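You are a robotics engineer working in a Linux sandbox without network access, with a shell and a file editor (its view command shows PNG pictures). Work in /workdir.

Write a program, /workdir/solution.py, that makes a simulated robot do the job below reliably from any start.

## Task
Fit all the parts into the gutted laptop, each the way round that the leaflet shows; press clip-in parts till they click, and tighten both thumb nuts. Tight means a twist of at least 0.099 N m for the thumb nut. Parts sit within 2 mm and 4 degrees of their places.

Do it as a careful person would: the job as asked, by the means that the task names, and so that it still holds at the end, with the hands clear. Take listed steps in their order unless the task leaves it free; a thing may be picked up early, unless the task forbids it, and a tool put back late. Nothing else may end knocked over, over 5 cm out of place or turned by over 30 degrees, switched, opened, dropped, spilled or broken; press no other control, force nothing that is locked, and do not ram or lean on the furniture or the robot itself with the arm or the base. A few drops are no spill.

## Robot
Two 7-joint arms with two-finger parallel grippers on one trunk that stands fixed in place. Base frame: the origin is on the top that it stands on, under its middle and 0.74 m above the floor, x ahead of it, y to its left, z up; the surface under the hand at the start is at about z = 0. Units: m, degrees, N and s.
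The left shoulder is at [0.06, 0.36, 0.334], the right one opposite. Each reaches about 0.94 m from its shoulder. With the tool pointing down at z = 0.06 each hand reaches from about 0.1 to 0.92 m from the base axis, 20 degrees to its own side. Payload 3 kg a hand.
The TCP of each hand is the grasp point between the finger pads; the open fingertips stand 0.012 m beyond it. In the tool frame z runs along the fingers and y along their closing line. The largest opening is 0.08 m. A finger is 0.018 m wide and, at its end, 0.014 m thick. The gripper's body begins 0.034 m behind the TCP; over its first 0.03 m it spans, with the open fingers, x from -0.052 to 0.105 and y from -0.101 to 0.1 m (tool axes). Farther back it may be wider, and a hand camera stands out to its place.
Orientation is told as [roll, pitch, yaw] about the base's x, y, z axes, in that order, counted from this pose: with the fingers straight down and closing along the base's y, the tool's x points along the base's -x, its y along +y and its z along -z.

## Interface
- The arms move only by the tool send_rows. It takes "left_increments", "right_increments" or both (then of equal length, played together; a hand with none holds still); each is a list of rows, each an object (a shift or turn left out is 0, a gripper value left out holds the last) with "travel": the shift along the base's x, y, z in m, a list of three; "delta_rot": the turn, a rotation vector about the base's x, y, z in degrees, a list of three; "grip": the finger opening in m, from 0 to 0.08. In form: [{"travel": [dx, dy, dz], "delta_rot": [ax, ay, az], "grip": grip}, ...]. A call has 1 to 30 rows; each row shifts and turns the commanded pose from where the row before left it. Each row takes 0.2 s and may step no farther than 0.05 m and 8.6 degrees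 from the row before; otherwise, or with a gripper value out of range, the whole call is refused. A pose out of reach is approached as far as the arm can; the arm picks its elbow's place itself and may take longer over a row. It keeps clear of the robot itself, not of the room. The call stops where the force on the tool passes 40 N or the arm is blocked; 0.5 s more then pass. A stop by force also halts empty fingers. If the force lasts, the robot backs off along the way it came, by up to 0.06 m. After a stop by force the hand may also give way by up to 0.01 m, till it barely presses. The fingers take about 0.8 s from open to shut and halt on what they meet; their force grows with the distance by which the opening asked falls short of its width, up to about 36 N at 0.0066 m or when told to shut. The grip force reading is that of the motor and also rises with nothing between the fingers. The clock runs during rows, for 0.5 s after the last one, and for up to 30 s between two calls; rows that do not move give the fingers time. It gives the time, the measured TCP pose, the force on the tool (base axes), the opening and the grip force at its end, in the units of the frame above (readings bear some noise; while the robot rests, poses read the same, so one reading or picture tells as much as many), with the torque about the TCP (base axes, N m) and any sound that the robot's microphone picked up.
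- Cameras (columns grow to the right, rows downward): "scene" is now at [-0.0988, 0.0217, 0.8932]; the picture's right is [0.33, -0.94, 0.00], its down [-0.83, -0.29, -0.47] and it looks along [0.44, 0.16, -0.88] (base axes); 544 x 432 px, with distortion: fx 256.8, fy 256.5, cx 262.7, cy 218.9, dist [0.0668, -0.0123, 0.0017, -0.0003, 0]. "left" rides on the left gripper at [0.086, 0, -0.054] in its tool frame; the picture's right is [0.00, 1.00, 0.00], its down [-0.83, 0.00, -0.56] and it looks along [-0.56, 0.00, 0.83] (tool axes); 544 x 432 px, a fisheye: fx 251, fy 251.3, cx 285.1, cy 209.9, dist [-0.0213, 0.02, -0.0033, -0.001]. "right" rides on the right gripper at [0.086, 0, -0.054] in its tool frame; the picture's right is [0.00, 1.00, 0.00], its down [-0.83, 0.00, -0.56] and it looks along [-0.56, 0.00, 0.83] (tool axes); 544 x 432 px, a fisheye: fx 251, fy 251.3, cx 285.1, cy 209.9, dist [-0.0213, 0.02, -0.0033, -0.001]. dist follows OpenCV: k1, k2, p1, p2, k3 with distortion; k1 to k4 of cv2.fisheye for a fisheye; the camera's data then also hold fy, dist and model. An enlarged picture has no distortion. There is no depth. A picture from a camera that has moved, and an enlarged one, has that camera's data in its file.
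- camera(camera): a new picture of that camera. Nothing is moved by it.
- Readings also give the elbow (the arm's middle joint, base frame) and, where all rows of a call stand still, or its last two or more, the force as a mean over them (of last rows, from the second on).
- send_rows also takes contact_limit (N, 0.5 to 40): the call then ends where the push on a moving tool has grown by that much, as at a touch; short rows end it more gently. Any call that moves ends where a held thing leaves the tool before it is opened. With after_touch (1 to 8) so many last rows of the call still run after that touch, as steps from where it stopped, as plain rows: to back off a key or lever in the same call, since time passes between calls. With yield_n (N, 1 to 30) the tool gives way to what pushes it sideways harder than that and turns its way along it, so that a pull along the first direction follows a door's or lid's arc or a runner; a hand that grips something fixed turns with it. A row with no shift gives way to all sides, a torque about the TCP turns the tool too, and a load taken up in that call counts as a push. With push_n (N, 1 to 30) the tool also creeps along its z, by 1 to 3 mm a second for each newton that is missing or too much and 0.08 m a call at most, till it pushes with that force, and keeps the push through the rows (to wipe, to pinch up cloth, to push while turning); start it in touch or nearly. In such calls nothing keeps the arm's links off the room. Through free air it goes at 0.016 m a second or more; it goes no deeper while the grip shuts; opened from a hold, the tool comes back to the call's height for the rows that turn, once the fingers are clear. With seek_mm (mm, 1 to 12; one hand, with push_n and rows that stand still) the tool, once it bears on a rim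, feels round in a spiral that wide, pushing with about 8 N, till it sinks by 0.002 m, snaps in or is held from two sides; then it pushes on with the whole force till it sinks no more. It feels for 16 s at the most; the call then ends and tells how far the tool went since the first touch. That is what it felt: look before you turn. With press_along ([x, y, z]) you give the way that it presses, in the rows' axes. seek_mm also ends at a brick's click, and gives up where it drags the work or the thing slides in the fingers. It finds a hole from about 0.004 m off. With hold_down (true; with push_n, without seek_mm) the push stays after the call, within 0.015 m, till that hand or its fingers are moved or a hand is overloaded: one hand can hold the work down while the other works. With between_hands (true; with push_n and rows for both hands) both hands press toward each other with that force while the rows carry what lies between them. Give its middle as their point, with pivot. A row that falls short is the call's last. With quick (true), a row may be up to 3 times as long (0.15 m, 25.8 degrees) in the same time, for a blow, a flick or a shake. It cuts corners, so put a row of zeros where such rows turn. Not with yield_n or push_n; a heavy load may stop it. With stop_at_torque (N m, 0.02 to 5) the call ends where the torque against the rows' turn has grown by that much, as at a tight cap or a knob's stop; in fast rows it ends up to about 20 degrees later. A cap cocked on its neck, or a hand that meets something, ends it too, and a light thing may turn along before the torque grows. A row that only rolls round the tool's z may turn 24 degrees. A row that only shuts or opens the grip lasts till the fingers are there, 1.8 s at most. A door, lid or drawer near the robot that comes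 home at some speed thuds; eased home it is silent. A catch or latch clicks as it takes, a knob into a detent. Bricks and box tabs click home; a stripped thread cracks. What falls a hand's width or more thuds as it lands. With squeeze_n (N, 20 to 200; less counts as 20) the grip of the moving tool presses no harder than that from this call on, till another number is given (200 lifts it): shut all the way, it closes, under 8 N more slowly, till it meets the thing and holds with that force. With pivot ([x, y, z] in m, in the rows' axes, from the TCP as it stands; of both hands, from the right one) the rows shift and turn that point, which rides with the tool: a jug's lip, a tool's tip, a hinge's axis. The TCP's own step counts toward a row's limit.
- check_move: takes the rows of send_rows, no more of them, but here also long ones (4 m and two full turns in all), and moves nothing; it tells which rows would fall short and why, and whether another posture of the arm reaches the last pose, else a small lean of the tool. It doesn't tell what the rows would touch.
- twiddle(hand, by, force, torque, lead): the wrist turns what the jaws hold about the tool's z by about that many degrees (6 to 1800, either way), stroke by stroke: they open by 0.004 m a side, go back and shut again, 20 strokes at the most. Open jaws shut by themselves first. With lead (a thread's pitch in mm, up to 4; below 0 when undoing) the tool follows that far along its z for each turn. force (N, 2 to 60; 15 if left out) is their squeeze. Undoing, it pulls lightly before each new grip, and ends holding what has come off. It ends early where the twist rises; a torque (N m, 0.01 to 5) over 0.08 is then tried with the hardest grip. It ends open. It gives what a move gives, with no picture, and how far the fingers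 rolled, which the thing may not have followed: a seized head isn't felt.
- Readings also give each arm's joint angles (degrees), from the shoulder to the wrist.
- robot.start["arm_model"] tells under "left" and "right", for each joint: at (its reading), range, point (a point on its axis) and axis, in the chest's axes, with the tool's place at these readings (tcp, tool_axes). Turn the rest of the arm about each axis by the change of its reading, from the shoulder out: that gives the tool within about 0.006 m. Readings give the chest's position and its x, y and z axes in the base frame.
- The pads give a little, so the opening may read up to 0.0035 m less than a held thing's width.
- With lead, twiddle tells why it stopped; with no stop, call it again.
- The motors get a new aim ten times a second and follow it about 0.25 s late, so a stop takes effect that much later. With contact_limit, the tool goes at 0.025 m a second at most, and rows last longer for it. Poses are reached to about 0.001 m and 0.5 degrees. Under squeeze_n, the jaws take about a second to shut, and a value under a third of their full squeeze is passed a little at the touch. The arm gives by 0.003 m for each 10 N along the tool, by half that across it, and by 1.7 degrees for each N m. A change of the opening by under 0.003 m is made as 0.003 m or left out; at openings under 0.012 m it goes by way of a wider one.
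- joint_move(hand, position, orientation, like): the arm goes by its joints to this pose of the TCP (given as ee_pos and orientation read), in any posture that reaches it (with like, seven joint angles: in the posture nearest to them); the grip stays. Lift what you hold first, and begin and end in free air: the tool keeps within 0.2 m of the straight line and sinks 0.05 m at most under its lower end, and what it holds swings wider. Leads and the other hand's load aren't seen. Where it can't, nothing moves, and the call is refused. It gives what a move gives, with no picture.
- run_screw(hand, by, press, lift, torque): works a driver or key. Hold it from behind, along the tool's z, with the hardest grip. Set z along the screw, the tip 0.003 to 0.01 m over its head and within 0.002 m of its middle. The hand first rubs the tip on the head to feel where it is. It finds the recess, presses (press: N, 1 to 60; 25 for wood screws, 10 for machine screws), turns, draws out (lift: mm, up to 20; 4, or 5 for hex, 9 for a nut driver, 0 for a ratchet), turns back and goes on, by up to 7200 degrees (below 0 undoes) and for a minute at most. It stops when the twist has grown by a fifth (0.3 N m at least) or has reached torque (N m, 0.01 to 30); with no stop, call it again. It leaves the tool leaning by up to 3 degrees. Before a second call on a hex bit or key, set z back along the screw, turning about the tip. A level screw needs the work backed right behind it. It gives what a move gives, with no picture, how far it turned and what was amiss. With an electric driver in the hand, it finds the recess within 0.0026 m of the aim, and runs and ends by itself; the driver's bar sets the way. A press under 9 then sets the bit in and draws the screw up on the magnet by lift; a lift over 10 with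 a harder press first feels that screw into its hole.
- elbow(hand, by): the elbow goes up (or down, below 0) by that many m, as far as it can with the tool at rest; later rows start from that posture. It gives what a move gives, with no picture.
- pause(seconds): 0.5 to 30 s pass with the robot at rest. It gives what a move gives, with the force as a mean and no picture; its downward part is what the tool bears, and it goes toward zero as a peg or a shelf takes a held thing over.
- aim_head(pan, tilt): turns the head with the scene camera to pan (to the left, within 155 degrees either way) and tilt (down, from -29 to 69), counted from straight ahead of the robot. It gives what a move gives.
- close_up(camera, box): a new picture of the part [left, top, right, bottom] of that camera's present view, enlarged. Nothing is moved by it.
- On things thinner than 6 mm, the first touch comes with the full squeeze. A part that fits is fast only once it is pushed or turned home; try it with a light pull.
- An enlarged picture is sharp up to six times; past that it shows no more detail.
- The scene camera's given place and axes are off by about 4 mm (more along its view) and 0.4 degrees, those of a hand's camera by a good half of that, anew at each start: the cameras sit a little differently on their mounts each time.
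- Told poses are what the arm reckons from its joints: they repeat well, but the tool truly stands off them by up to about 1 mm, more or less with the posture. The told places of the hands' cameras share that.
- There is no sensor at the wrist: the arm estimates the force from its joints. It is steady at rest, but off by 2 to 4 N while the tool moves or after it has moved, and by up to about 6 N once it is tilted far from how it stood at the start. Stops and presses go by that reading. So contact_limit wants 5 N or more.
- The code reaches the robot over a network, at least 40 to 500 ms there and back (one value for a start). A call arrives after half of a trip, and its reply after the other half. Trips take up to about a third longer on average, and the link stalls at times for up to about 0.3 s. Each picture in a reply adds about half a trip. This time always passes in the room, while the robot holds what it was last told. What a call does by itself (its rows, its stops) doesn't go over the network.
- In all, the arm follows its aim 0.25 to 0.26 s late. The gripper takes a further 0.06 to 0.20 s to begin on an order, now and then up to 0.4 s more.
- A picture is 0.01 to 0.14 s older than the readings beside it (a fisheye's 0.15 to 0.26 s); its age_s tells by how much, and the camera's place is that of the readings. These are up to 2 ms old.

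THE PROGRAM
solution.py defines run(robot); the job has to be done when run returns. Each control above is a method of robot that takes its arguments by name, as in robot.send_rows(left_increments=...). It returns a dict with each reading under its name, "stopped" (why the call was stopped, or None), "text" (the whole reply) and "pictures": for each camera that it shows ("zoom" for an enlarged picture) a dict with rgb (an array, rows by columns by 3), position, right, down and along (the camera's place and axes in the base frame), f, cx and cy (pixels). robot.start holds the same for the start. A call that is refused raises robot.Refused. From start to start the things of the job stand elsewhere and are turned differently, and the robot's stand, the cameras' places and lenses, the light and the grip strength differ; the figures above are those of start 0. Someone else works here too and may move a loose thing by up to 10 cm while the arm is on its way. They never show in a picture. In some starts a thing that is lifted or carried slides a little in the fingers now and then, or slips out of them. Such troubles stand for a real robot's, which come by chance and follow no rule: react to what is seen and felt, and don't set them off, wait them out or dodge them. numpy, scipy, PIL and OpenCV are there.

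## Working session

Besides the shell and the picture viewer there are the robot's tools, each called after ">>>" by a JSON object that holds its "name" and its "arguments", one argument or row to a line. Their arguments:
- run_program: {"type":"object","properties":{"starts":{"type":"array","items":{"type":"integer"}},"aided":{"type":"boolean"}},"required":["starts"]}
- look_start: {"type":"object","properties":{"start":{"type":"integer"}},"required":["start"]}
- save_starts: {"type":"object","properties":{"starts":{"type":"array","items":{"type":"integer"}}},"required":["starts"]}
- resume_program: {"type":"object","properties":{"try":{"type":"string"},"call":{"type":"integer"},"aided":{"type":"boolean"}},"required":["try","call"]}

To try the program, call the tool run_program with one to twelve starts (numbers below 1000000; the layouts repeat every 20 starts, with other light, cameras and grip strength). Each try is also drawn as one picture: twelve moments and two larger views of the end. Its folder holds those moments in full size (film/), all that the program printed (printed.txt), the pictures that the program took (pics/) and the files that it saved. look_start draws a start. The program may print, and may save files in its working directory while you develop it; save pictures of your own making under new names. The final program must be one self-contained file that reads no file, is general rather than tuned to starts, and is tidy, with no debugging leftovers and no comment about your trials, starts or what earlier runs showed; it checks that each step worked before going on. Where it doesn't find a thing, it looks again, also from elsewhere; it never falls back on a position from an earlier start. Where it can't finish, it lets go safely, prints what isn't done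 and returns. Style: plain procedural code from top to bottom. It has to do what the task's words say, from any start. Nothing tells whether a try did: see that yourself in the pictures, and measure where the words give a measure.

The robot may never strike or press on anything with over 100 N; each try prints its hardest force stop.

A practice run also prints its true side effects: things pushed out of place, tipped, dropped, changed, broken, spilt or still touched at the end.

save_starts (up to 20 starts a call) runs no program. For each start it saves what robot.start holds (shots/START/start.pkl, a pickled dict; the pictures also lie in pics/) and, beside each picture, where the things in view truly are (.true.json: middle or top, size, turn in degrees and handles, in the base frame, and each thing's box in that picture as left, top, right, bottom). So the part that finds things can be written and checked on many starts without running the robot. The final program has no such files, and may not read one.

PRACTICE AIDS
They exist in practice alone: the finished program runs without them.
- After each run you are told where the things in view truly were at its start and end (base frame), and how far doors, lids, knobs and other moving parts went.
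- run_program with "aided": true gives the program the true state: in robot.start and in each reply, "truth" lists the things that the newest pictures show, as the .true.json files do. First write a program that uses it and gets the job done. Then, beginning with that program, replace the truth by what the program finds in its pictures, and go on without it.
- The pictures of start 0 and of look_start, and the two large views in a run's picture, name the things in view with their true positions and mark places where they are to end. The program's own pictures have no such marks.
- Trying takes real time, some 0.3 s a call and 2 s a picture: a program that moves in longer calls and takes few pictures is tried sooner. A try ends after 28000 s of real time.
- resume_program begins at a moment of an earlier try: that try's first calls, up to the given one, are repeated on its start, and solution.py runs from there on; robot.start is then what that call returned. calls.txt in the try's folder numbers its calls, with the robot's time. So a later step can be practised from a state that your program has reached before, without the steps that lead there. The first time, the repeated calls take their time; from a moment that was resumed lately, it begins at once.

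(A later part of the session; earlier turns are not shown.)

>>> {"name": "run_program", "arguments": {
  "starts": [0],
  "aided": true
}}

```text
start 0: the program crashed; ended at 0 s after 1 calls; force stops 0; side effects: none; picture: runs/003_start0/film.png
truly, at the start (base frame, m): gutted laptop middle [0.338, 0.308, 0.009], turned -85.0 degrees; main board middle [0.189, 0.72, 0.018], turned 116.0 degrees; heat sink middle [0.376, 0.605, 0.009], turned -77.0 degrees; cooling fan middle [0.371, 0.789, 0.005], turned -166.0 degrees; port board middle [0.431, -0.2, 0.005], turned 54.0 degrees; laptop speaker middle [0.427, -0.115, 0.005], turned -104.0 degrees; laptop speaker middle [0.459, -0.012, 0.005], turned -17.0 degrees; processor middle [0.27, -0.03, 0.015], turned -93.0 degrees; ram module middle [0.267, 0.044, 0.016], turned -93.0 degrees; ram module middle [0.329, 0.041, 0.016], turned -93.0 degrees; solid state stick middle [0.327, -0.057, 0.016], turned -93.0 degrees; wifi card middle [0.267, -0.09, 0.016], turned -93.0 degrees; coin cell middle [0.319, -0.129, 0.016], turned -93.0 degrees; thumb nut middle [0.195, -0.165, 0.005], turned 28.0 degrees; charging jack middle [0.451, 0.104, 0.006], turned 8.0 degrees; hinge cover middle [0.127, 0.151, 0.005], turned -150.0 degrees
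truly, at the end (base frame, m): gutted laptop middle [0.338, 0.308, 0.009], turned -85.0 degrees; main board middle [0.189, 0.72, 0.018], turned 116.0 degrees; heat sink middle [0.376, 0.605, 0.009], turned -77.0 degrees; cooling fan middle [0.371, 0.789, 0.005], turned -166.0 degrees; port board middle [0.431, -0.2, 0.005], turned 54.0 degrees; laptop speaker middle [0.427, -0.115, 0.005], turned -104.0 degrees; laptop speaker middle [0.459, -0.012, 0.005], turned -17.0 degrees; processor middle [0.27, -0.03, 0.015], turned -93.0 degrees; ram module middle [0.267, 0.044, 0.016], turned -93.0 degrees; ram module middle [0.329, 0.041, 0.016], turned -93.0 degrees; solid state stick middle [0.327, -0.057, 0.016], turned -93.0 degrees; wifi card middle [0.267, -0.09, 0.016], turned -93.0 degrees; coin cell middle [0.319, -0.129, 0.016], turned -93.0 degrees; thumb nut middle [0.195, -0.165, 0.005], turned 28.0 degrees; charging jack middle [0.451, 0.104, 0.006], turned 8.0 degrees; hinge cover middle [0.127, 0.151, 0.005], turned -150.0 degrees
, "centre": [0.371, 0.789, 0.005], "size": [0.056, 0.056, 0.01], "yaw": -166.0, "tilt": 0, "foot_top_z": [0.0, 0.01]}, {"name": "port board", "centre": [0.431, -0.2, 0.005], "size": [0.063, 0.028, 0.009], "yaw": 54.0, "tilt": 0, "foot_top_z": [0.0, 0.01]}, {"name": "laptop speaker", "centre": [0.427, -0.115, 0.005], "size": [0.024, 0.05, 0.009], "yaw": -104.0, "tilt": 0, "foot_top_z": [0.0, 0.009]}, {"name": "laptop speaker", "centre": [0.459, -0.012, 0.005], "size": [0.024, 0.05, 0.009], "yaw": -17.0, "tilt": 0, "foot_top_z": [0.0, 0.009]}, {"name": "processor", "centre": [0.27, -0.03, 0.015], "size": [0.038, 0.038, 0.003], "yaw": -93.0, "tilt": 0, "foot_top_z": [0.014, 0.017]}, {"name": "ram module", "centre": [0.267, 0.044, 0.016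], "size": [0.068, 0.03, 0.003], "yaw": -93.0, "tilt": 0, "foot_top_z": [0.014, 0.017]}, {"name": "ram module", "centre": [0.329, 0.041, 0.016], "size": [0.068, 0.03, 0.003], "yaw": -93.0, "tilt": 0, "foot_top_z": [0.014, 0.017]}, {"name": "solid state stick", "centre": [0.327, -0.057, 0.016], "size": [0.08, 0.022, 0.003], "yaw": -93.0, "tilt": 0, "foot_top_z": [0.014, 0.017]}, {"name": "wifi card", "centre": [0.267, -0.09, 0.016], "size": [0.022, 0.03, 0.003], "yaw": -93.0, "tilt": 0, "foot_top_z": [0.014, 0.017]}, {"name": "coin cell", "centre": [0.319, -0.129, 0.016], "size": [0.02, 0.02, 0.003], "yaw": -93.0, "tilt": 0, "foot_top_z": [0.014, 0.017]}, {"name": "thumb nut", "centre": [0.195, -0.165, 0.005], "size": [0.016, 0.016, 0.009], "yaw": 28.0, "tilt": 0, "foot_top_z": [0.0, 0.009]}, {"name": "charging jack", "centre": [0.451, 0.104, 0.006], "size": [0.018, 0.014, 0.011], "yaw": 8.0, "tilt": 0, "foot_top_z": [0.0, 0.011]}, {"name": "hinge cover", "centre": [0.127, 0.151, 0.005], "size": [0.044, 0.016, 0.011], "yaw": -150.0, "tilt": 0, "foot_top_z": [0.0, 0.011]}]
Traceback (most recent call last):
  File "solution.py", line 11, in run
    r = robot.send_rows(left_increments=[{"travel":[-0.03,-0.0,0.005]}]*6, right_increments=[{"travel":[-0.03,-0.04,0.005]}]*6)
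Refused: row 1 steps farther than a row can; nothing moved
```

```bash
cd /workdir; head -c 600 runs/003_start0/printed.txt; ls runs/003_start0; cat > solution.py <<'EOF'
import numpy as np, os, sys, json
from scipy.spatial.transform import Rotation as R

def run(robot):
    s = robot.start
    r = robot.send_rows(left_increments=[{"travel":[-0.03,-0.0,0.005]}]*6, right_increments=[{"travel":[-0.025,-0.04,0.005]}]*6)
    print(r['text'])
    print(r.keys(), r['pictures'].keys())
    r = robot.camera(camera='left')
    print(r['text'])
    print(r.keys(), r['pictures'].keys())
    r = robot.close_up(camera='left', box=[150,150,450,380])
    print(r['text'])
    print({k:(v if k!='rgb' else v.shape) for k,v in r['pictures']['zoom'].items()})
    r = robot.close_up(camera='scene', box=[150,70,280,190])
    r = robot.close_up(camera='scene', box=[265,20,445,165])
    r = robot.close_up(camera='scene', box=[180,170,290,255])
    r = robot.close_up(camera='scene', box=[270,195,390,290])
    print([t['name'] for t in r.get('truth')])
EOF
```

```text
/workdir/runs/003_start0 ['.link', 'solution.py', 'printed.txt', 'pics'] 3.13.15 (main, Aug  5 2026, 12:25:43) [GCC 15.3.0] True 2
No module named 'torch'
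[{"name": "gutted laptop", "centre": [0.338, 0.308, 0.009], "size": [0.34, 0.23, 0.018], "yaw": -85.0, "tilt": 0, "foot_top_z": [0.0, 0.019]}, {"name": "main board", "centre": [0.189, 0.72, 0.018], "size": [0.208, 0.108, 0.017], "yaw": 116.0, "tilt": 0, "foot_top_z": [0.01, 0.027]}, {"name": "heat sink", "centre": [0.376, 0.605, 0.009], "size": [0.131, 0.092, 0.017], "yaw": -77.0, "tilt": 0, "foot_top_z": [0.0, 0.017]}, {"name": "cooling fanfilm
film.png
pics
printed.txt
solution.py
```

>>> {"name": "run_program", "arguments": {
  "starts": [0],
  "aided": true
}}

```text
start 0: the program ran to its end; ended at 5 s after 7 calls; force stops 0; side effects: none; picture: runs/004_start0/film.png
truly, at the start (base frame, m): gutted laptop middle [0.338, 0.308, 0.009], turned -85.0 degrees; main board middle [0.189, 0.72, 0.018], turned 116.0 degrees; heat sink middle [0.376, 0.605, 0.009], turned -77.0 degrees; cooling fan middle [0.371, 0.789, 0.005], turned -166.0 degrees; port board middle [0.431, -0.2, 0.005], turned 54.0 degrees; laptop speaker middle [0.427, -0.115, 0.005], turned -104.0 degrees; laptop speaker middle [0.459, -0.012, 0.005], turned -17.0 degrees; processor middle [0.27, -0.03, 0.015], turned -93.0 degrees; ram module middle [0.267, 0.044, 0.016], turned -93.0 degrees; ram module middle [0.329, 0.041, 0.016], turned -93.0 degrees; solid state stick middle [0.327, -0.057, 0.016], turned -93.0 degrees; wifi card middle [0.267, -0.09, 0.016], turned -93.0 degrees; coin cell middle [0.319, -0.129, 0.016], turned -93.0 degrees; thumb nut middle [0.195, -0.165, 0.005], turned 28.0 degrees; charging jack middle [0.451, 0.104, 0.006], turned 8.0 degrees; hinge cover middle [0.127, 0.151, 0.005], turned -150.0 degrees
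truly, at the end (base frame, m): gutted laptop middle [0.338, 0.308, 0.009], turned -85.0 degrees; main board middle [0.189, 0.72, 0.018], turned 116.0 degrees; heat sink middle [0.376, 0.605, 0.009], turned -77.0 degrees; cooling fan middle [0.371, 0.789, 0.005], turned -166.0 degrees; port board middle [0.431, -0.2, 0.005], turned 54.0 degrees; laptop speaker middle [0.427, -0.115, 0.005], turned -104.0 degrees; laptop speaker middle [0.459, -0.012, 0.005], turned -17.0 degrees; processor middle [0.27, -0.03, 0.015], turned -93.0 degrees; ram module middle [0.267, 0.044, 0.016], turned -93.0 degrees; ram module middle [0.329, 0.041, 0.016], turned -93.0 degrees; solid state stick middle [0.327, -0.057, 0.016], turned -93.0 degrees; wifi card middle [0.267, -0.09, 0.016], turned -93.0 degrees; coin cell middle [0.319, -0.129, 0.016], turned -93.0 degrees; thumb nut middle [0.195, -0.165, 0.005], turned 28.0 degrees; thumb nut middle [0.185, -0.056, 0.005], turned -23.0 degrees; charging jack middle [0.451, 0.104, 0.006], turned 8.0 degrees
time_s: 2.6
left_ee_pos: [0.3471, 0.4164, 0.3232]
left_orientation: [0.0, 0.0, 0.0]
left_contact_force: [1.0, 1.0, -1.7]
left_wrist_torque: [0.08, 0.19, -0.03]
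left_finger_gap: 0.08
left_gripper_force: 0.0
left_joint angles: [-7.8, -48.3, -3.1, 161.5, -2.6, 66.7, -8.9]
left_elbow: [-0.1198, 0.3401, 0.6058]
right_ee_pos: [0.4289, -0.2798, 0.3271]
right_orientation: [0.0, 0.0, 0.0]
right_contact_force: [-1.3, -0.8, -1.1]
right_wrist_torque: [0.17, -0.04, 0.24]
right_finger_gap: 0.08
right_gripper_force: 0.0
right_joint angles: [17.5, -30.0, -5.0, 149.1, -2.8, 60.9, 14.6]
right_elbow: [-0.0211, -0.393, 0.649]
left joints allow a turn about the tool's z of: [250.0, -180.0]
right joints allow a turn about the tool's z of: [160.0, -270.0]
chest position: [0.0001, 0.0, 0.334]
chest axes: [[1.0, 0.0, 0.0], [0.0, 1.0, 0.0], [0.0, 0.0, 1.0]]
head pan, tilt: [19.5, 62.0]
dict_keys(['stopped', 'text', 'time_s', 'left_ee_pos', 'left_orientation', 'left_contact_force', 'left_wrist_torque', 'left_finger_gap', 'left_gripper_force', 'left_joint angles', 'left_elbow', 'right_ee_pos', 'right_orientation', 'right_contact_force', 'right_wrist_torque', 'right_finger_gap', 'right_gripper_force', 'right_joint angles', 'right_elbow', "left joints allow a turn about the tool's z of", "right joints allow a turn about the tool's z of", 'chest position', 'chest axes', 'head pan, tilt', 'truth', 'pictures']) dict_keys([])
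taken
dict_keys(['stopped', 'text', 'taken', 'truth', 'pictures']) dict_keys(['left'])
1.27 times; it has an f, cx and cy of its own
{'position': array([0.2605, 0.4165, 0.3778]), 'right': array([0.0012, 1.    , 0.0022]), 'down': array([ 0.8273, -0.0022,  0.5617]), 'along': array([ 0.5617,  0.0011, -0.8273]), 'f': 318.1, 'cx': 234.7, 'cy': 158.5, 'age_s': 0.244, 'rgb': (544, 544, 3)}
['gutted laptop', 'main board', 'heat sink', 'cooling fan', 'port board', 'laptop speaker', 'laptop speaker', 'processor', 'ram module', 'ram module', 'solid state stick', 'wifi card', 'coin cell', 'thumb nut', 'thumb nut', 'charging jack']
```

```bash
cd /workdir; ls -la runs/004_start0/* ; cat runs/004_start0/calls.txt; cat runs/004_start0/pics/*zoom*.json
```

```text
-rw-r--r-- 1 agent agent    118 Jan  1  1970 runs/004_start0/calls.txt
-rw-r--r-- 1 agent agent 822936 Jan  1  1970 runs/004_start0/film.png
-rw-r--r-- 1 agent agent   2043 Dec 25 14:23 runs/004_start0/printed.txt
-rw-r--r-- 1 agent agent    872 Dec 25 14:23 runs/004_start0/solution.py

runs/004_start0/film:
total 2720
drwxr-xr-x 2 agent agent   4096 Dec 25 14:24 .
drwxr-xr-x 4 agent agent   4096 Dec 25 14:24 ..
-rw-r--r-- 1 agent agent 228469 Jan  1  1970 00_0s.png
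-rw-r--r-- 1 agent agent 228469 Jan  1  1970 01_0s.png
-rw-r--r-- 1 agent agent 228469 Jan  1  1970 02_0s.png
-rw-r--r-- 1 agent agent 228469 Jan  1  1970 03_0s.png
-rw-r--r-- 1 agent agent 228469 Jan  1  1970 04_0s.png
-rw-r--r-- 1 agent agent 228469 Jan  1  1970 05_0s.png
-rw-r--r-- 1 agent agent 231705 Jan  1  1970 06_5s.png
-rw-r--r-- 1 agent agent 231705 Jan  1  1970 07_5s.png
-rw-r--r-- 1 agent agent 231705 Jan  1  1970 08_5s.png
-rw-r--r-- 1 agent agent 231705 Jan  1  1970 09_5s.png
-rw-r--r-- 1 agent agent 231705 Jan  1  1970 10_5s.png
-rw-r--r-- 1 agent agent 231705 Jan  1  1970 11_5s.png

runs/004_start0/pics:
total 3092
drwxr-xr-x 2 agent agent   4096 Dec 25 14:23 .
drwxr-xr-x 4 agent agent   4096 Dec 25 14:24 ..
-rw-r--r-- 1 agent agent    268 Jan  1  1970 000_left.json
-rw-r--r-- 1 agent agent 367447 Jan  1  1970 000_left.png
-rw-r--r-- 1 agent agent    271 Jan  1  1970 000_right.json
-rw-r--r-- 1 agent agent 324713 Jan  1  1970 000_right.png
-rw-r--r-- 1 agent agent    276 Jan  1  1970 000_scene.json
-rw-r--r-- 1 agent agent 312998 Jan  1  1970 000_scene.png
-rw-r--r-- 1 agent agent    270 Jan  1  1970 002_left.json
-rw-r--r-- 1 agent agent 359805 Jan  1  1970 002_left.png
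-rw-r--r-- 1 agent agent    195 Jan  1  1970 003_zoom.json
-rw-r--r-- 1 agent agent 459948 Jan  1  1970 003_zoom.png
-rw-r--r-- 1 agent agent    197 Jan  1  1970 004_zoom.json
-rw-r--r-- 1 agent agent 335775 Jan  1  1970 004_zoom.png
-rw-r--r-- 1 agent agent    196 Jan  1  1970 005_zoom.json
-rw-r--r-- 1 agent agent 364914 Jan  1  1970 005_zoom.png
-rw-r--r-- 1 agent agent    198 Jan  1  1970 006_zoom.json
-rw-r--r-- 1 agent agent 297996 Jan  1  1970 006_zoom.png
-rw-r--r-- 1 agent agent    198 Jan  1  1970 007_zoom.json
-rw-r--r-- 1 agent agent 281672 Jan  1  1970 007_zoom.png
1 2.6 s send_rows
2 2.9 s camera
3 3.2 s close_up
4 3.6 s close_up
5 3.9 s close_up
6 4.3 s close_up
7 4.6 s close_up
{"position": [0.2605, 0.4165, 0.3778], "right": [0.0012, 1.0, 0.0022], "down": [0.8273, -0.0022, 0.5617], "along": [0.5617, 0.0011, -0.8273], "f": 318.1, "cx": 234.7, "cy": 158.5, "age_s": 0.244}{"position": [-0.0988, 0.0217, 0.8932], "right": [0.334, -0.9426, 0.0], "down": [-0.8319, -0.2948, -0.4701], "along": [0.4431, 0.157, -0.8826], "f": 948.3, "cx": 445.4, "cy": 541.0, "age_s": 0.134}{"position": [-0.0988, 0.0217, 0.8932], "right": [0.334, -0.9426, 0.0], "down": [-0.8319, -0.2948, -0.4701], "along": [0.4431, 0.157, -0.8826], "f": 794.2, "cx": -5.4, "cy": 597.9, "age_s": 0.126}{"position": [-0.0988, 0.0217, 0.8932], "right": [0.334, -0.9426, 0.0], "down": [-0.8319, -0.2948, -0.4701], "along": [0.4431, 0.157, -0.8826], "f": 1277.4, "cx": 408.3, "cy": 249.3, "age_s": 0.141}{"position": [-0.0988, 0.0217, 0.8932], "right": [0.334, -0.9426, 0.0], "down": [-0.8319, -0.2948, -0.4701], "along": [0.4431, 0.157, -0.8826], "f": 1180.5, "cx": -33.1, "cy": 110.1, "age_s": 0.122}
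```

View /workdir/runs/004_start0/film.png

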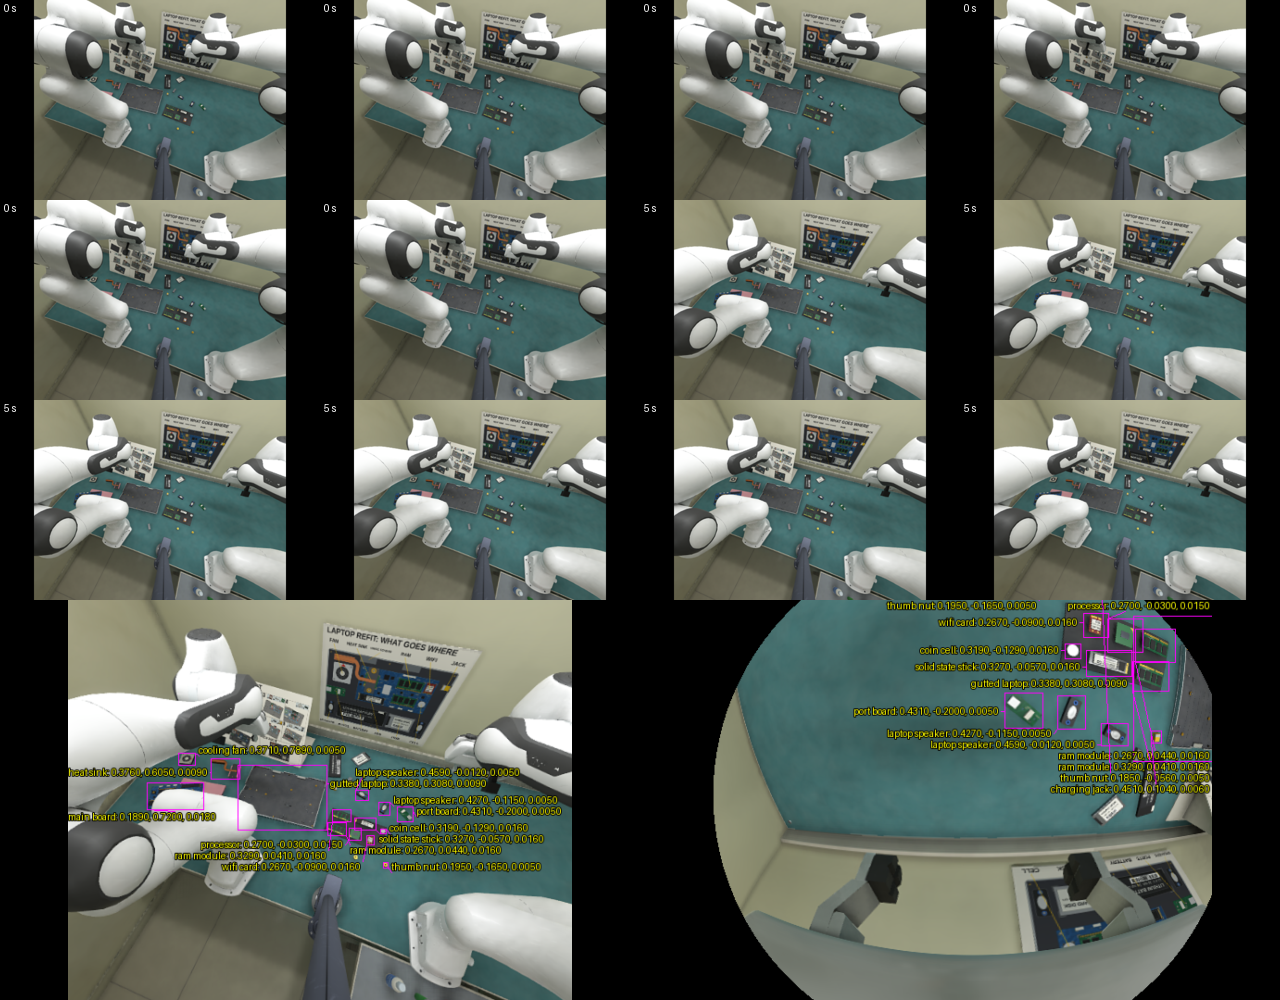

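```bash
cd /workdir; cat > mont.py <<'EOF'
import sys,cv2,numpy as np
def mont(files,out,cols=3,size=None,label=True,rot=False):
    ims=[cv2.imread(f) if isinstance(f,str) else f for f in files]
    if rot: ims=[i[::-1,::-1].copy() for i in ims]
    if size: ims=[cv2.resize(i,None,fx=size/max(i.shape[:2]),fy=size/max(i.shape[:2]),interpolation=cv2.INTER_CUBIC if size>max(i.shape[:2]) else cv2.INTER_AREA) for i in ims]
    H=max(i.shape[0] for i in ims);W=max(i.shape[1] for i in ims)
    rows=(len(ims)+cols-1)//cols
    o=np.zeros((rows*H,cols*W,3),np.uint8)
    for k,i in enumerate(ims):
        y,x=k//cols*H,k%cols*W
        o[y:y+i.shape[0],x:x+i.shape[1]]=i
        if label and isinstance(files[k],str): cv2.putText(o,files[k].split('/')[-1][:-4],(x+3,y+14),0,0.45,(0,255,255),1)
    cv2.imwrite(out,o)
if __name__=='__main__':
    a=sys.argv[1:]
    rot='-r' in a; a=[x for x in a if x!='-r']
    mont(a[3:],a[0],int(a[1]),int(a[2]) or None,rot=rot)
EOF
python3 mont.py pics/a.png 2 800 runs/004_start0/pics/00{3,5,6,7}_zoom.png
```

```text
(no output)
```

View /workdir/pics/a.png

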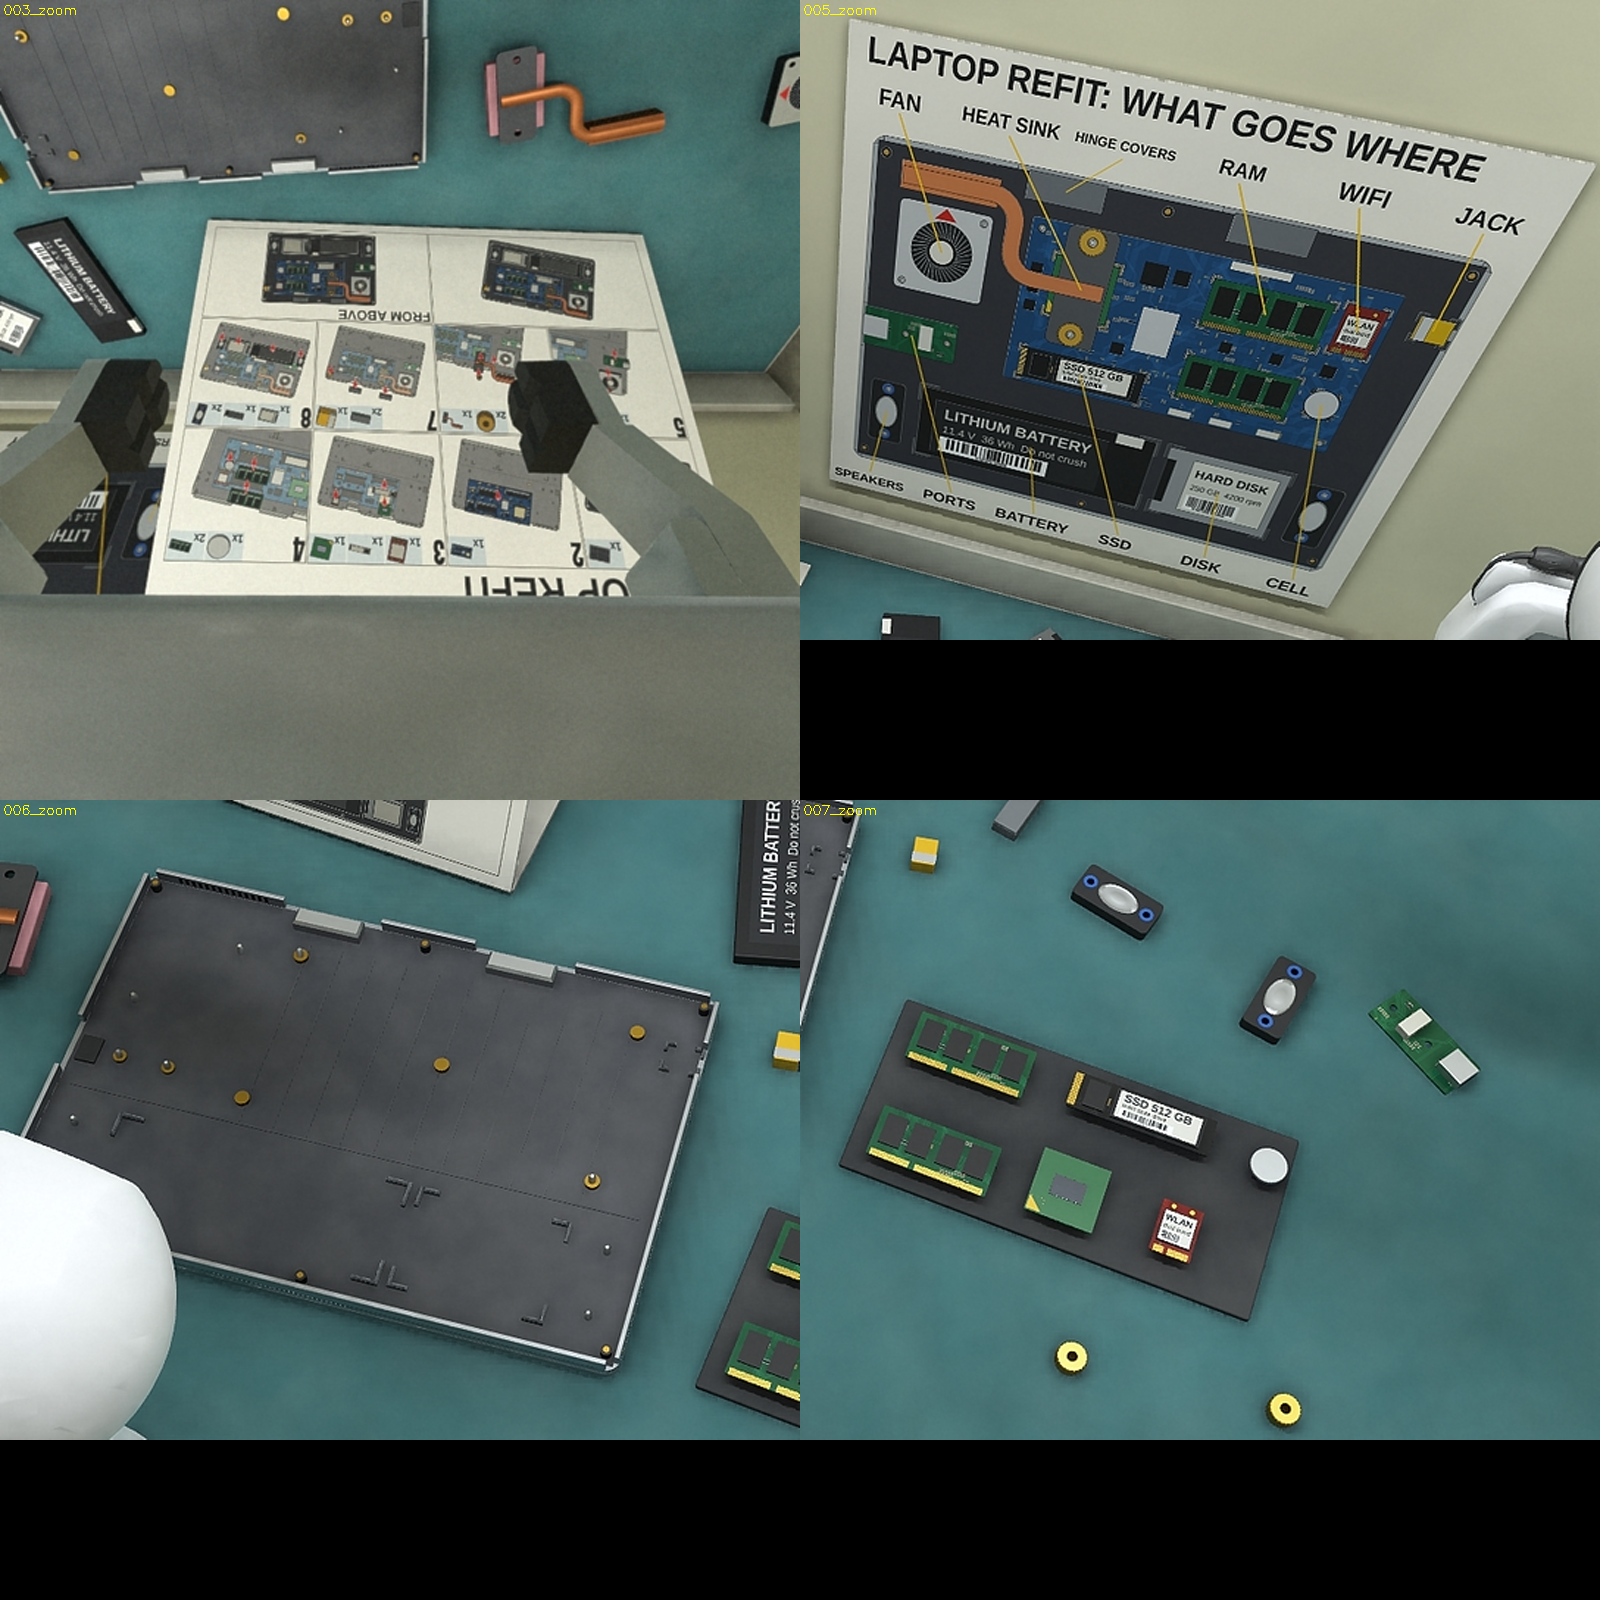

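```bash
cd /workdir; mkdir -p dev; cat > dev/lib.py <<'EOF'
import numpy as np, cv2, pickle, json
from scipy.spatial.transform import Rotation as Rot
R0=np.diag([-1.,1,-1])
def rot(rpy): return Rot.from_euler('xyz',rpy,degrees=True).as_matrix()@R0
def down(yaw,pitch=0): return Rot.from_euler('yz',[pitch,yaw],degrees=True).as_matrix()@R0
CAM=np.array([0.086,0,-0.054])
class Bot:
    def __init__(s,robot):
        s.r=robot; s.st=dict(robot.start); s.n=0; s.log=[]
    def upd(s,r):
        s.st.update(r); return r
    def pos(s,h): return np.array(s.st[h+'_ee_pos'])
    def ori(s,h): return rot(s.st[h+'_orientation'])
    def rows(s,h,p=None,R=None,grip=None,step=0.045,ang=8,n=None,turn=None):
        p=s.pos(h) if p is None else np.array(p,float)
        d=p-s.pos(h)
        w=np.zeros(3) if R is None else Rot.from_matrix(R@s.ori(h).T).as_rotvec(degrees=True)
        if turn is not None: w=np.array(turn,float)
        n=n or int(max(1,np.ceil(np.linalg.norm(d)/step),np.ceil(np.linalg.norm(w)/ang)))
        row={'travel':(d/n).tolist(),'delta_rot':(w/n).tolist()}
        if grip is not None: row['grip']=grip
        return [row]*n
    def send(s,h,rows,**kw):
        for i in range(0,len(rows),30):
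            r=s.upd(s.r.send_rows(**{h+'_increments':rows[i:i+30]},**kw))
            if r['stopped']: print('STOPPED',r['stopped']); break
        return r
    def go(s,h,p=None,R=None,grip=None,step=0.045,ang=8,n=None,turn=None,**kw):
        r=s.send(h,s.rows(h,p,R,grip,step,ang,n,turn),**kw)
        if p is not None and np.linalg.norm(s.pos(h)-p)>0.002 and not r['stopped']: print('SHORT',h,np.round(p,4),s.pos(h),r['text'][-300:])
        return r
    def show(s,h,tag=''):
        t=s.st
        print(tag,h,'t',t['time_s'],'p',t[h+'_ee_pos'],'o',t[h+'_orientation'],'F',t[h+'_contact_force'],'T',t[h+'_wrist_torque'],'gap',t[h+'_finger_gap'],'gf',t[h+'_gripper_force'],'stop',t['stopped'],{k:v for k,v in t.items() if 'sound' in k or 'heard' in k})
    def keep(s,pic,tag,truth=None,cam=None):
        d=dict(pic); d['tag']=tag; d['truth']=truth; d['cam']=cam
        d['state']={k:v for k,v in s.st.items() if k.startswith(('left_','right_','time'))}
        pickle.dump(d,open(f'p_{s.n:03d}_{tag}.pkl','wb')); s.n+=1
        return d
    def cam(s,c,tag='c'):
        r=s.r.camera(camera=c); return s.keep(r['pictures'][c],tag,r.get('truth'),c)
    def zoom(s,c,box,tag='z'):
        r=s.r.close_up(camera=c,box=[int(round(b)) for b in box]); return s.keep(r['pictures']['zoom'],tag,r.get('truth'),c)
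    def campose(s,h):
        R=s.ori(h); c=dict(s.r.start['pictures'][h]) if h in s.r.start.get('pictures',{}) else dict(f=251,fy=251.3,cx=285.1,cy=209.9,dist=[-0.0213,0.02,-0.0033,-0.001],model='fisheye')
        c.update(position=s.pos(h)+R@CAM,right=R@[0,1,0],down=R@[-0.8276,0,-0.5613],along=R@[-0.5613,0,0.8276]); return c
    def zoom_at(s,h,p,half,tag='z'):
        c=s.campose(h); uv=project(c,np.array([p]))[0]; w=half/np.linalg.norm(np.array(p)-c['position'])*c['f']
        return s.zoom(h,[uv[0]-w,uv[1]-w,uv[0]+w,uv[1]+w],tag)
    def view(s,h,p,dist,yaw=0,tilt=0):
        "camera centre ray through p, tilt from vertical (toward yaw direction)"
        R=down(yaw,34.15-tilt); along=R@[-0.5613,0,0.8276]
        return s.go(h,np.array(p)-along*dist-R@CAM,R)
def axes(c): return np.array([c['right'],c['down'],c['along']],float)
def project(c,P):
    q=(np.asarray(P,float)-c['position'])@axes(c).T
    x,y=q[...,0]/q[...,2],q[...,1]/q[...,2]
    m=c.get('model')
    if m=='fisheye':
        r=np.hypot(q[...,0],q[...,1])+1e-12; th=np.arctan2(r,q[...,2]); k=c['dist']
        td=th*(1+k[0]*th**2+k[1]*th**4+k[2]*th**6+k[3]*th**8); x,y=q[...,0]*td/r,q[...,1]*td/r
    elif m=='radial':
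        k1,k2,p1,p2,k3=c['dist']; r2=x*x+y*y; g=1+k1*r2+k2*r2**2+k3*r2**3
        x,y=x*g+2*p1*x*y+p2*(r2+2*x*x),y*g+p1*(r2+2*y*y)+2*p2*x*y
    return np.stack([c['f']*x+c['cx'],c.get('fy',c['f'])*y+c['cy']],-1)
def ortho(c,centre,yaw,size,res,z):
    "picture of plane z; x of the frame to the right, y up"
    w,h=int(size[0]/res),int(size[1]/res)
    u,v=np.meshgrid((np.arange(w)-(w-1)/2)*res,-(np.arange(h)-(h-1)/2)*res)
    a=np.radians(yaw)
    P=np.stack([centre[0]+u*np.cos(a)-v*np.sin(a),centre[1]+u*np.sin(a)+v*np.cos(a),np.full(u.shape,z)],-1)
    uv=project(c,P).astype(np.float32)
    return cv2.remap(np.ascontiguousarray(c['rgb']),uv[...,0],uv[...,1],cv2.INTER_CUBIC)
EOF
cat > solution.py <<'EOF'
import sys; sys.path.insert(0,'/workdir/dev')
from lib import *
def run(robot):
    b=Bot(robot)
    b.go('right',[0.42,-0.3,0.33])
    b.go('left',[0.36,0.42,0.30])
    b.view('left',[0.58,0.45,0.13],0.26,0,62)
    b.show('left')
    b.cam('left','leaf')
    for y0 in (60,150,240):
        for x0 in (110,200,290,380):
            b.zoom('left',[x0,y0,x0+110,y0+100],'leaf')
EOF
```

```text
(no output)
```

>>> {"name": "run_program", "arguments": {
  "starts": [0]
}}

```text
start 0: the program ran to its end; ended at 11 s after 16 calls; force stops 0; side effects: none; picture: runs/005_start0/film.png
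truly, at the start (base frame, m): gutted laptop middle [0.338, 0.308, 0.009], turned -85.0 degrees; main board middle [0.189, 0.72, 0.018], turned 116.0 degrees; heat sink middle [0.376, 0.605, 0.009], turned -77.0 degrees; cooling fan middle [0.371, 0.789, 0.005], turned -166.0 degrees; port board middle [0.431, -0.2, 0.005], turned 54.0 degrees; laptop speaker middle [0.427, -0.115, 0.005], turned -104.0 degrees; laptop speaker middle [0.459, -0.012, 0.005], turned -17.0 degrees; processor middle [0.27, -0.03, 0.015], turned -93.0 degrees; ram module middle [0.267, 0.044, 0.016], turned -93.0 degrees; ram module middle [0.329, 0.041, 0.016], turned -93.0 degrees; solid state stick middle [0.327, -0.057, 0.016], turned -93.0 degrees; wifi card middle [0.267, -0.09, 0.016], turned -93.0 degrees; coin cell middle [0.319, -0.129, 0.016], turned -93.0 degrees; thumb nut middle [0.195, -0.165, 0.005], turned 28.0 degrees; charging jack middle [0.451, 0.104, 0.006], turned 8.0 degrees; hinge cover middle [0.127, 0.151, 0.005], turned -150.0 degrees
truly, at the end (base frame, m): gutted laptop middle [0.338, 0.308, 0.009], turned -85.0 degrees; main board middle [0.189, 0.72, 0.018], turned 116.0 degrees; heat sink middle [0.376, 0.605, 0.009], turned -77.0 degrees; cooling fan middle [0.371, 0.789, 0.005], turned -166.0 degrees; port board middle [0.431, -0.2, 0.005], turned 54.0 degrees; laptop speaker middle [0.427, -0.115, 0.005], turned -104.0 degrees; laptop speaker middle [0.459, -0.012, 0.005], turned -17.0 degrees; processor middle [0.27, -0.03, 0.015], turned -93.0 degrees; ram module middle [0.267, 0.044, 0.016], turned -93.0 degrees; ram module middle [0.329, 0.041, 0.016], turned -93.0 degrees; solid state stick middle [0.327, -0.057, 0.016], turned -93.0 degrees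; wifi card middle [0.267, -0.09, 0.016], turned -93.0 degrees; coin cell middle [0.319, -0.129, 0.016], turned -93.0 degrees; thumb nut middle [0.195, -0.165, 0.005], turned 28.0 degrees; thumb nut middle [0.185, -0.056, 0.005], turned -23.0 degrees; charging jack middle [0.451, 0.104, 0.006], turned 8.0 degrees
 left t 5.9 p [0.4516, 0.4506, 0.2454] o [-0.1, -27.7, -0.1] F [-1.9, 0.7, 0.0] T [-0.31, -0.13, 0.12] gap 0.08 gf 0.1 stop None {}
```

```bash
cd /workdir; ls runs/005_start0/pics; python3 mont.py -r pics/a.png 4 480 $(ls -r runs/005_start0/pics/*zoom.png) runs/005_start0/pics/004_left.png
```

```text
000_left.json
000_left.png
000_right.json
000_right.png
000_scene.json
000_scene.png
005_left.json
005_left.png
006_zoom.json
006_zoom.png
007_zoom.json
007_zoom.png
008_zoom.json
008_zoom.png
009_zoom.json
009_zoom.png
010_zoom.json
010_zoom.png
011_zoom.json
011_zoom.png
012_zoom.json
012_zoom.png
013_zoom.json
013_zoom.png
014_zoom.json
014_zoom.png
015_zoom.json
015_zoom.png
016_zoom.json
016_zoom.png
017_zoom.json
017_zoom.png[ WARN:0@0.118] global loadsave.cpp:275 findDecoder imread_('runs/005_start0/pics/004_left.png'): can't open/read file: check file path/integrity
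Traceback (most recent call last):
  File "/workdir/mont.py", line 17, in <module>
    mont(a[3:],a[0],int(a[1]),int(a[2]) or None,rot=rot)
    ~~~~^^^^^^^^^^^^^^^^^^^^^^^^^^^^^^^^^^^^^^^^^^^^^^^^
  File "/workdir/mont.py", line 4, in mont
    if rot: ims=[i[::-1,::-1].copy() for i in ims]
                 ~^^^^^^^^^^^
TypeError: 'NoneType' object is not subscriptable
```

View /workdir/pics/a.png

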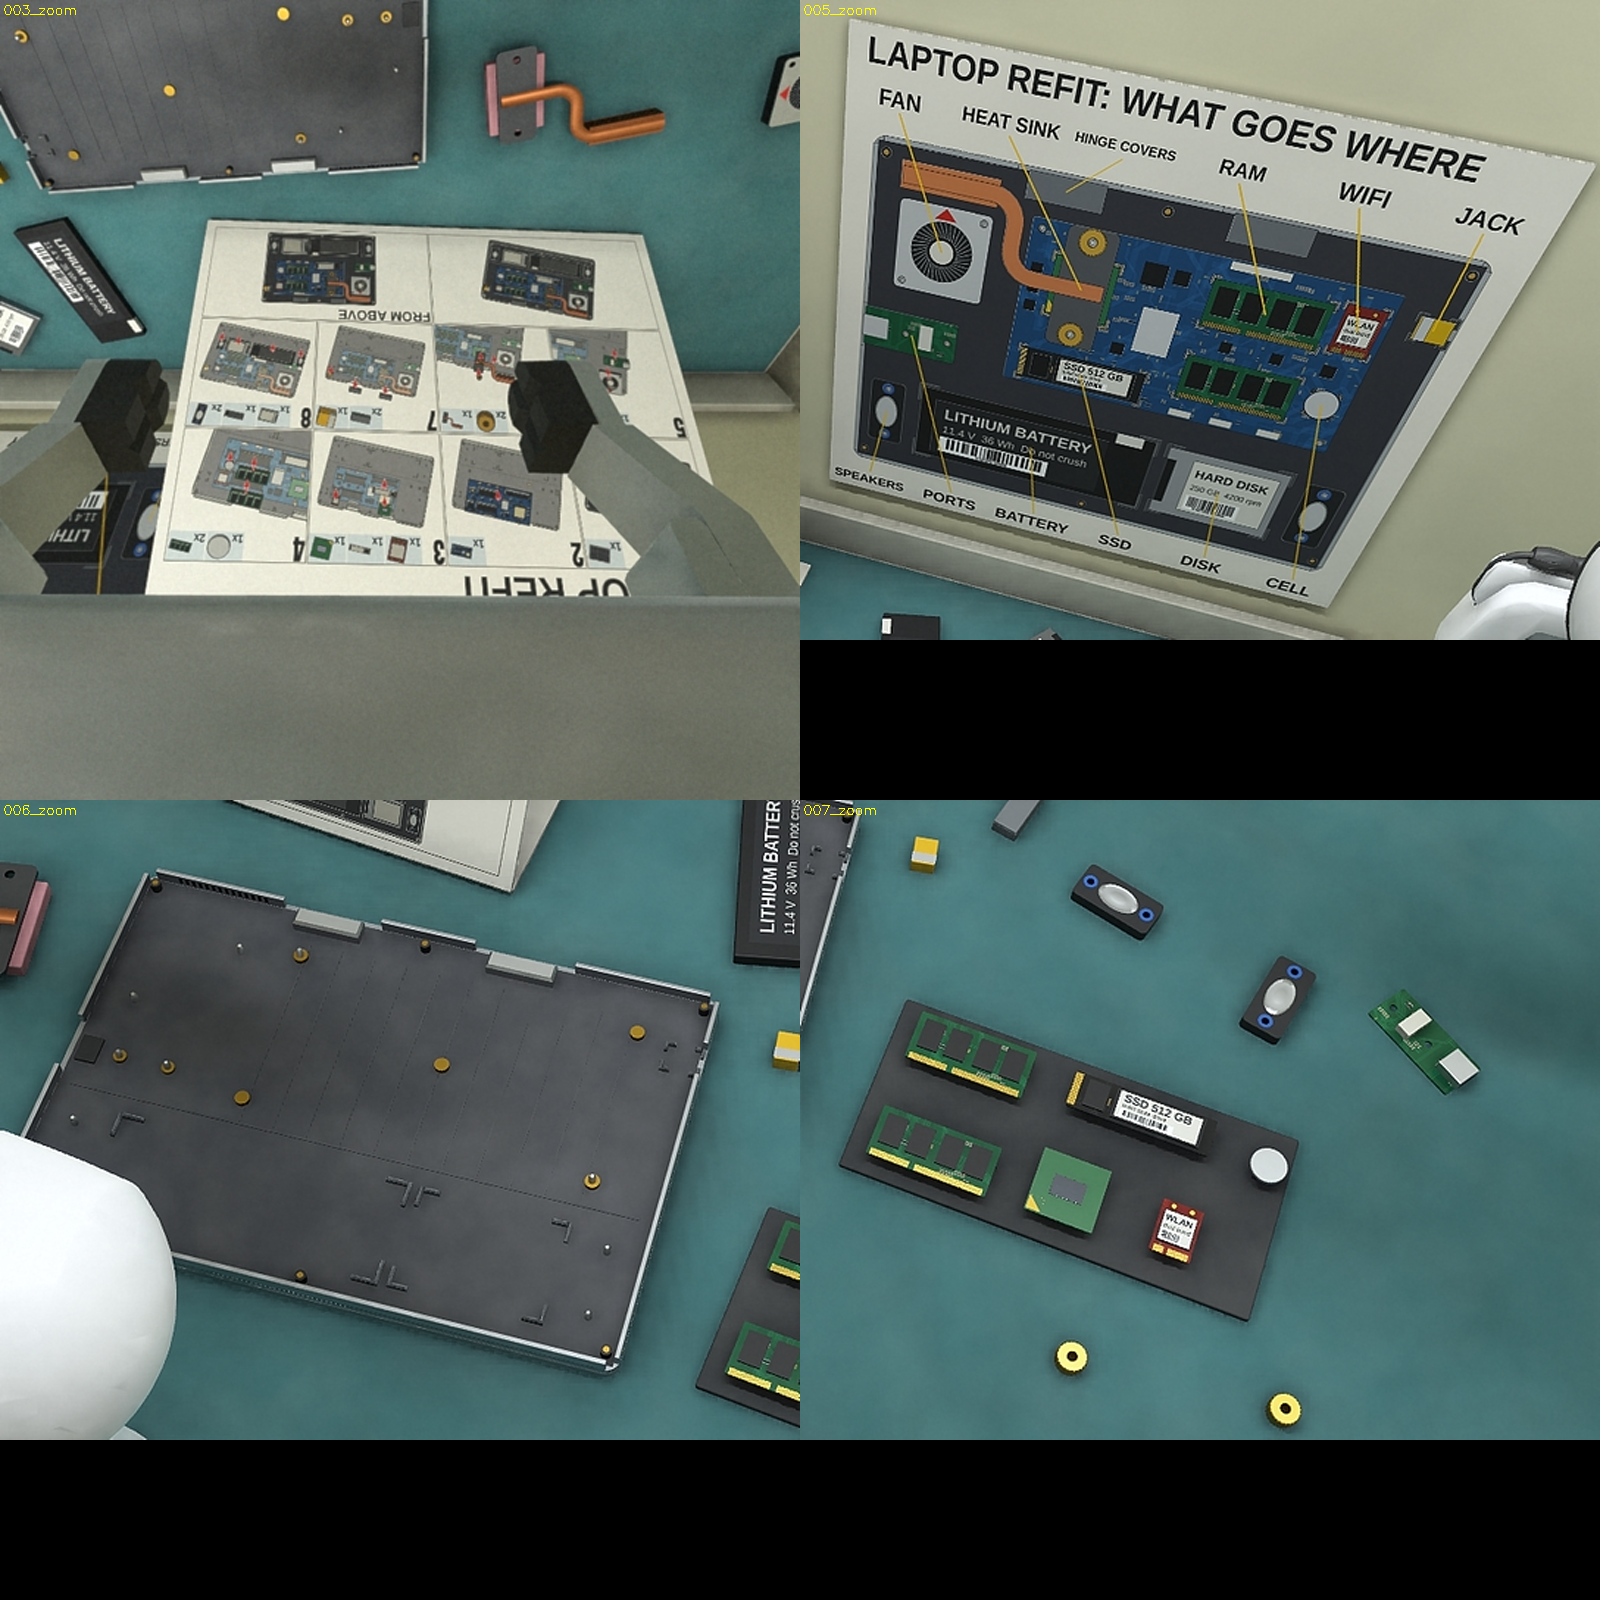

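```bash
cd /workdir; python3 mont.py -r pics/a.png 4 480 $(ls -r runs/005_start0/pics/*zoom.png) && echo ok
```

```text
ok
```

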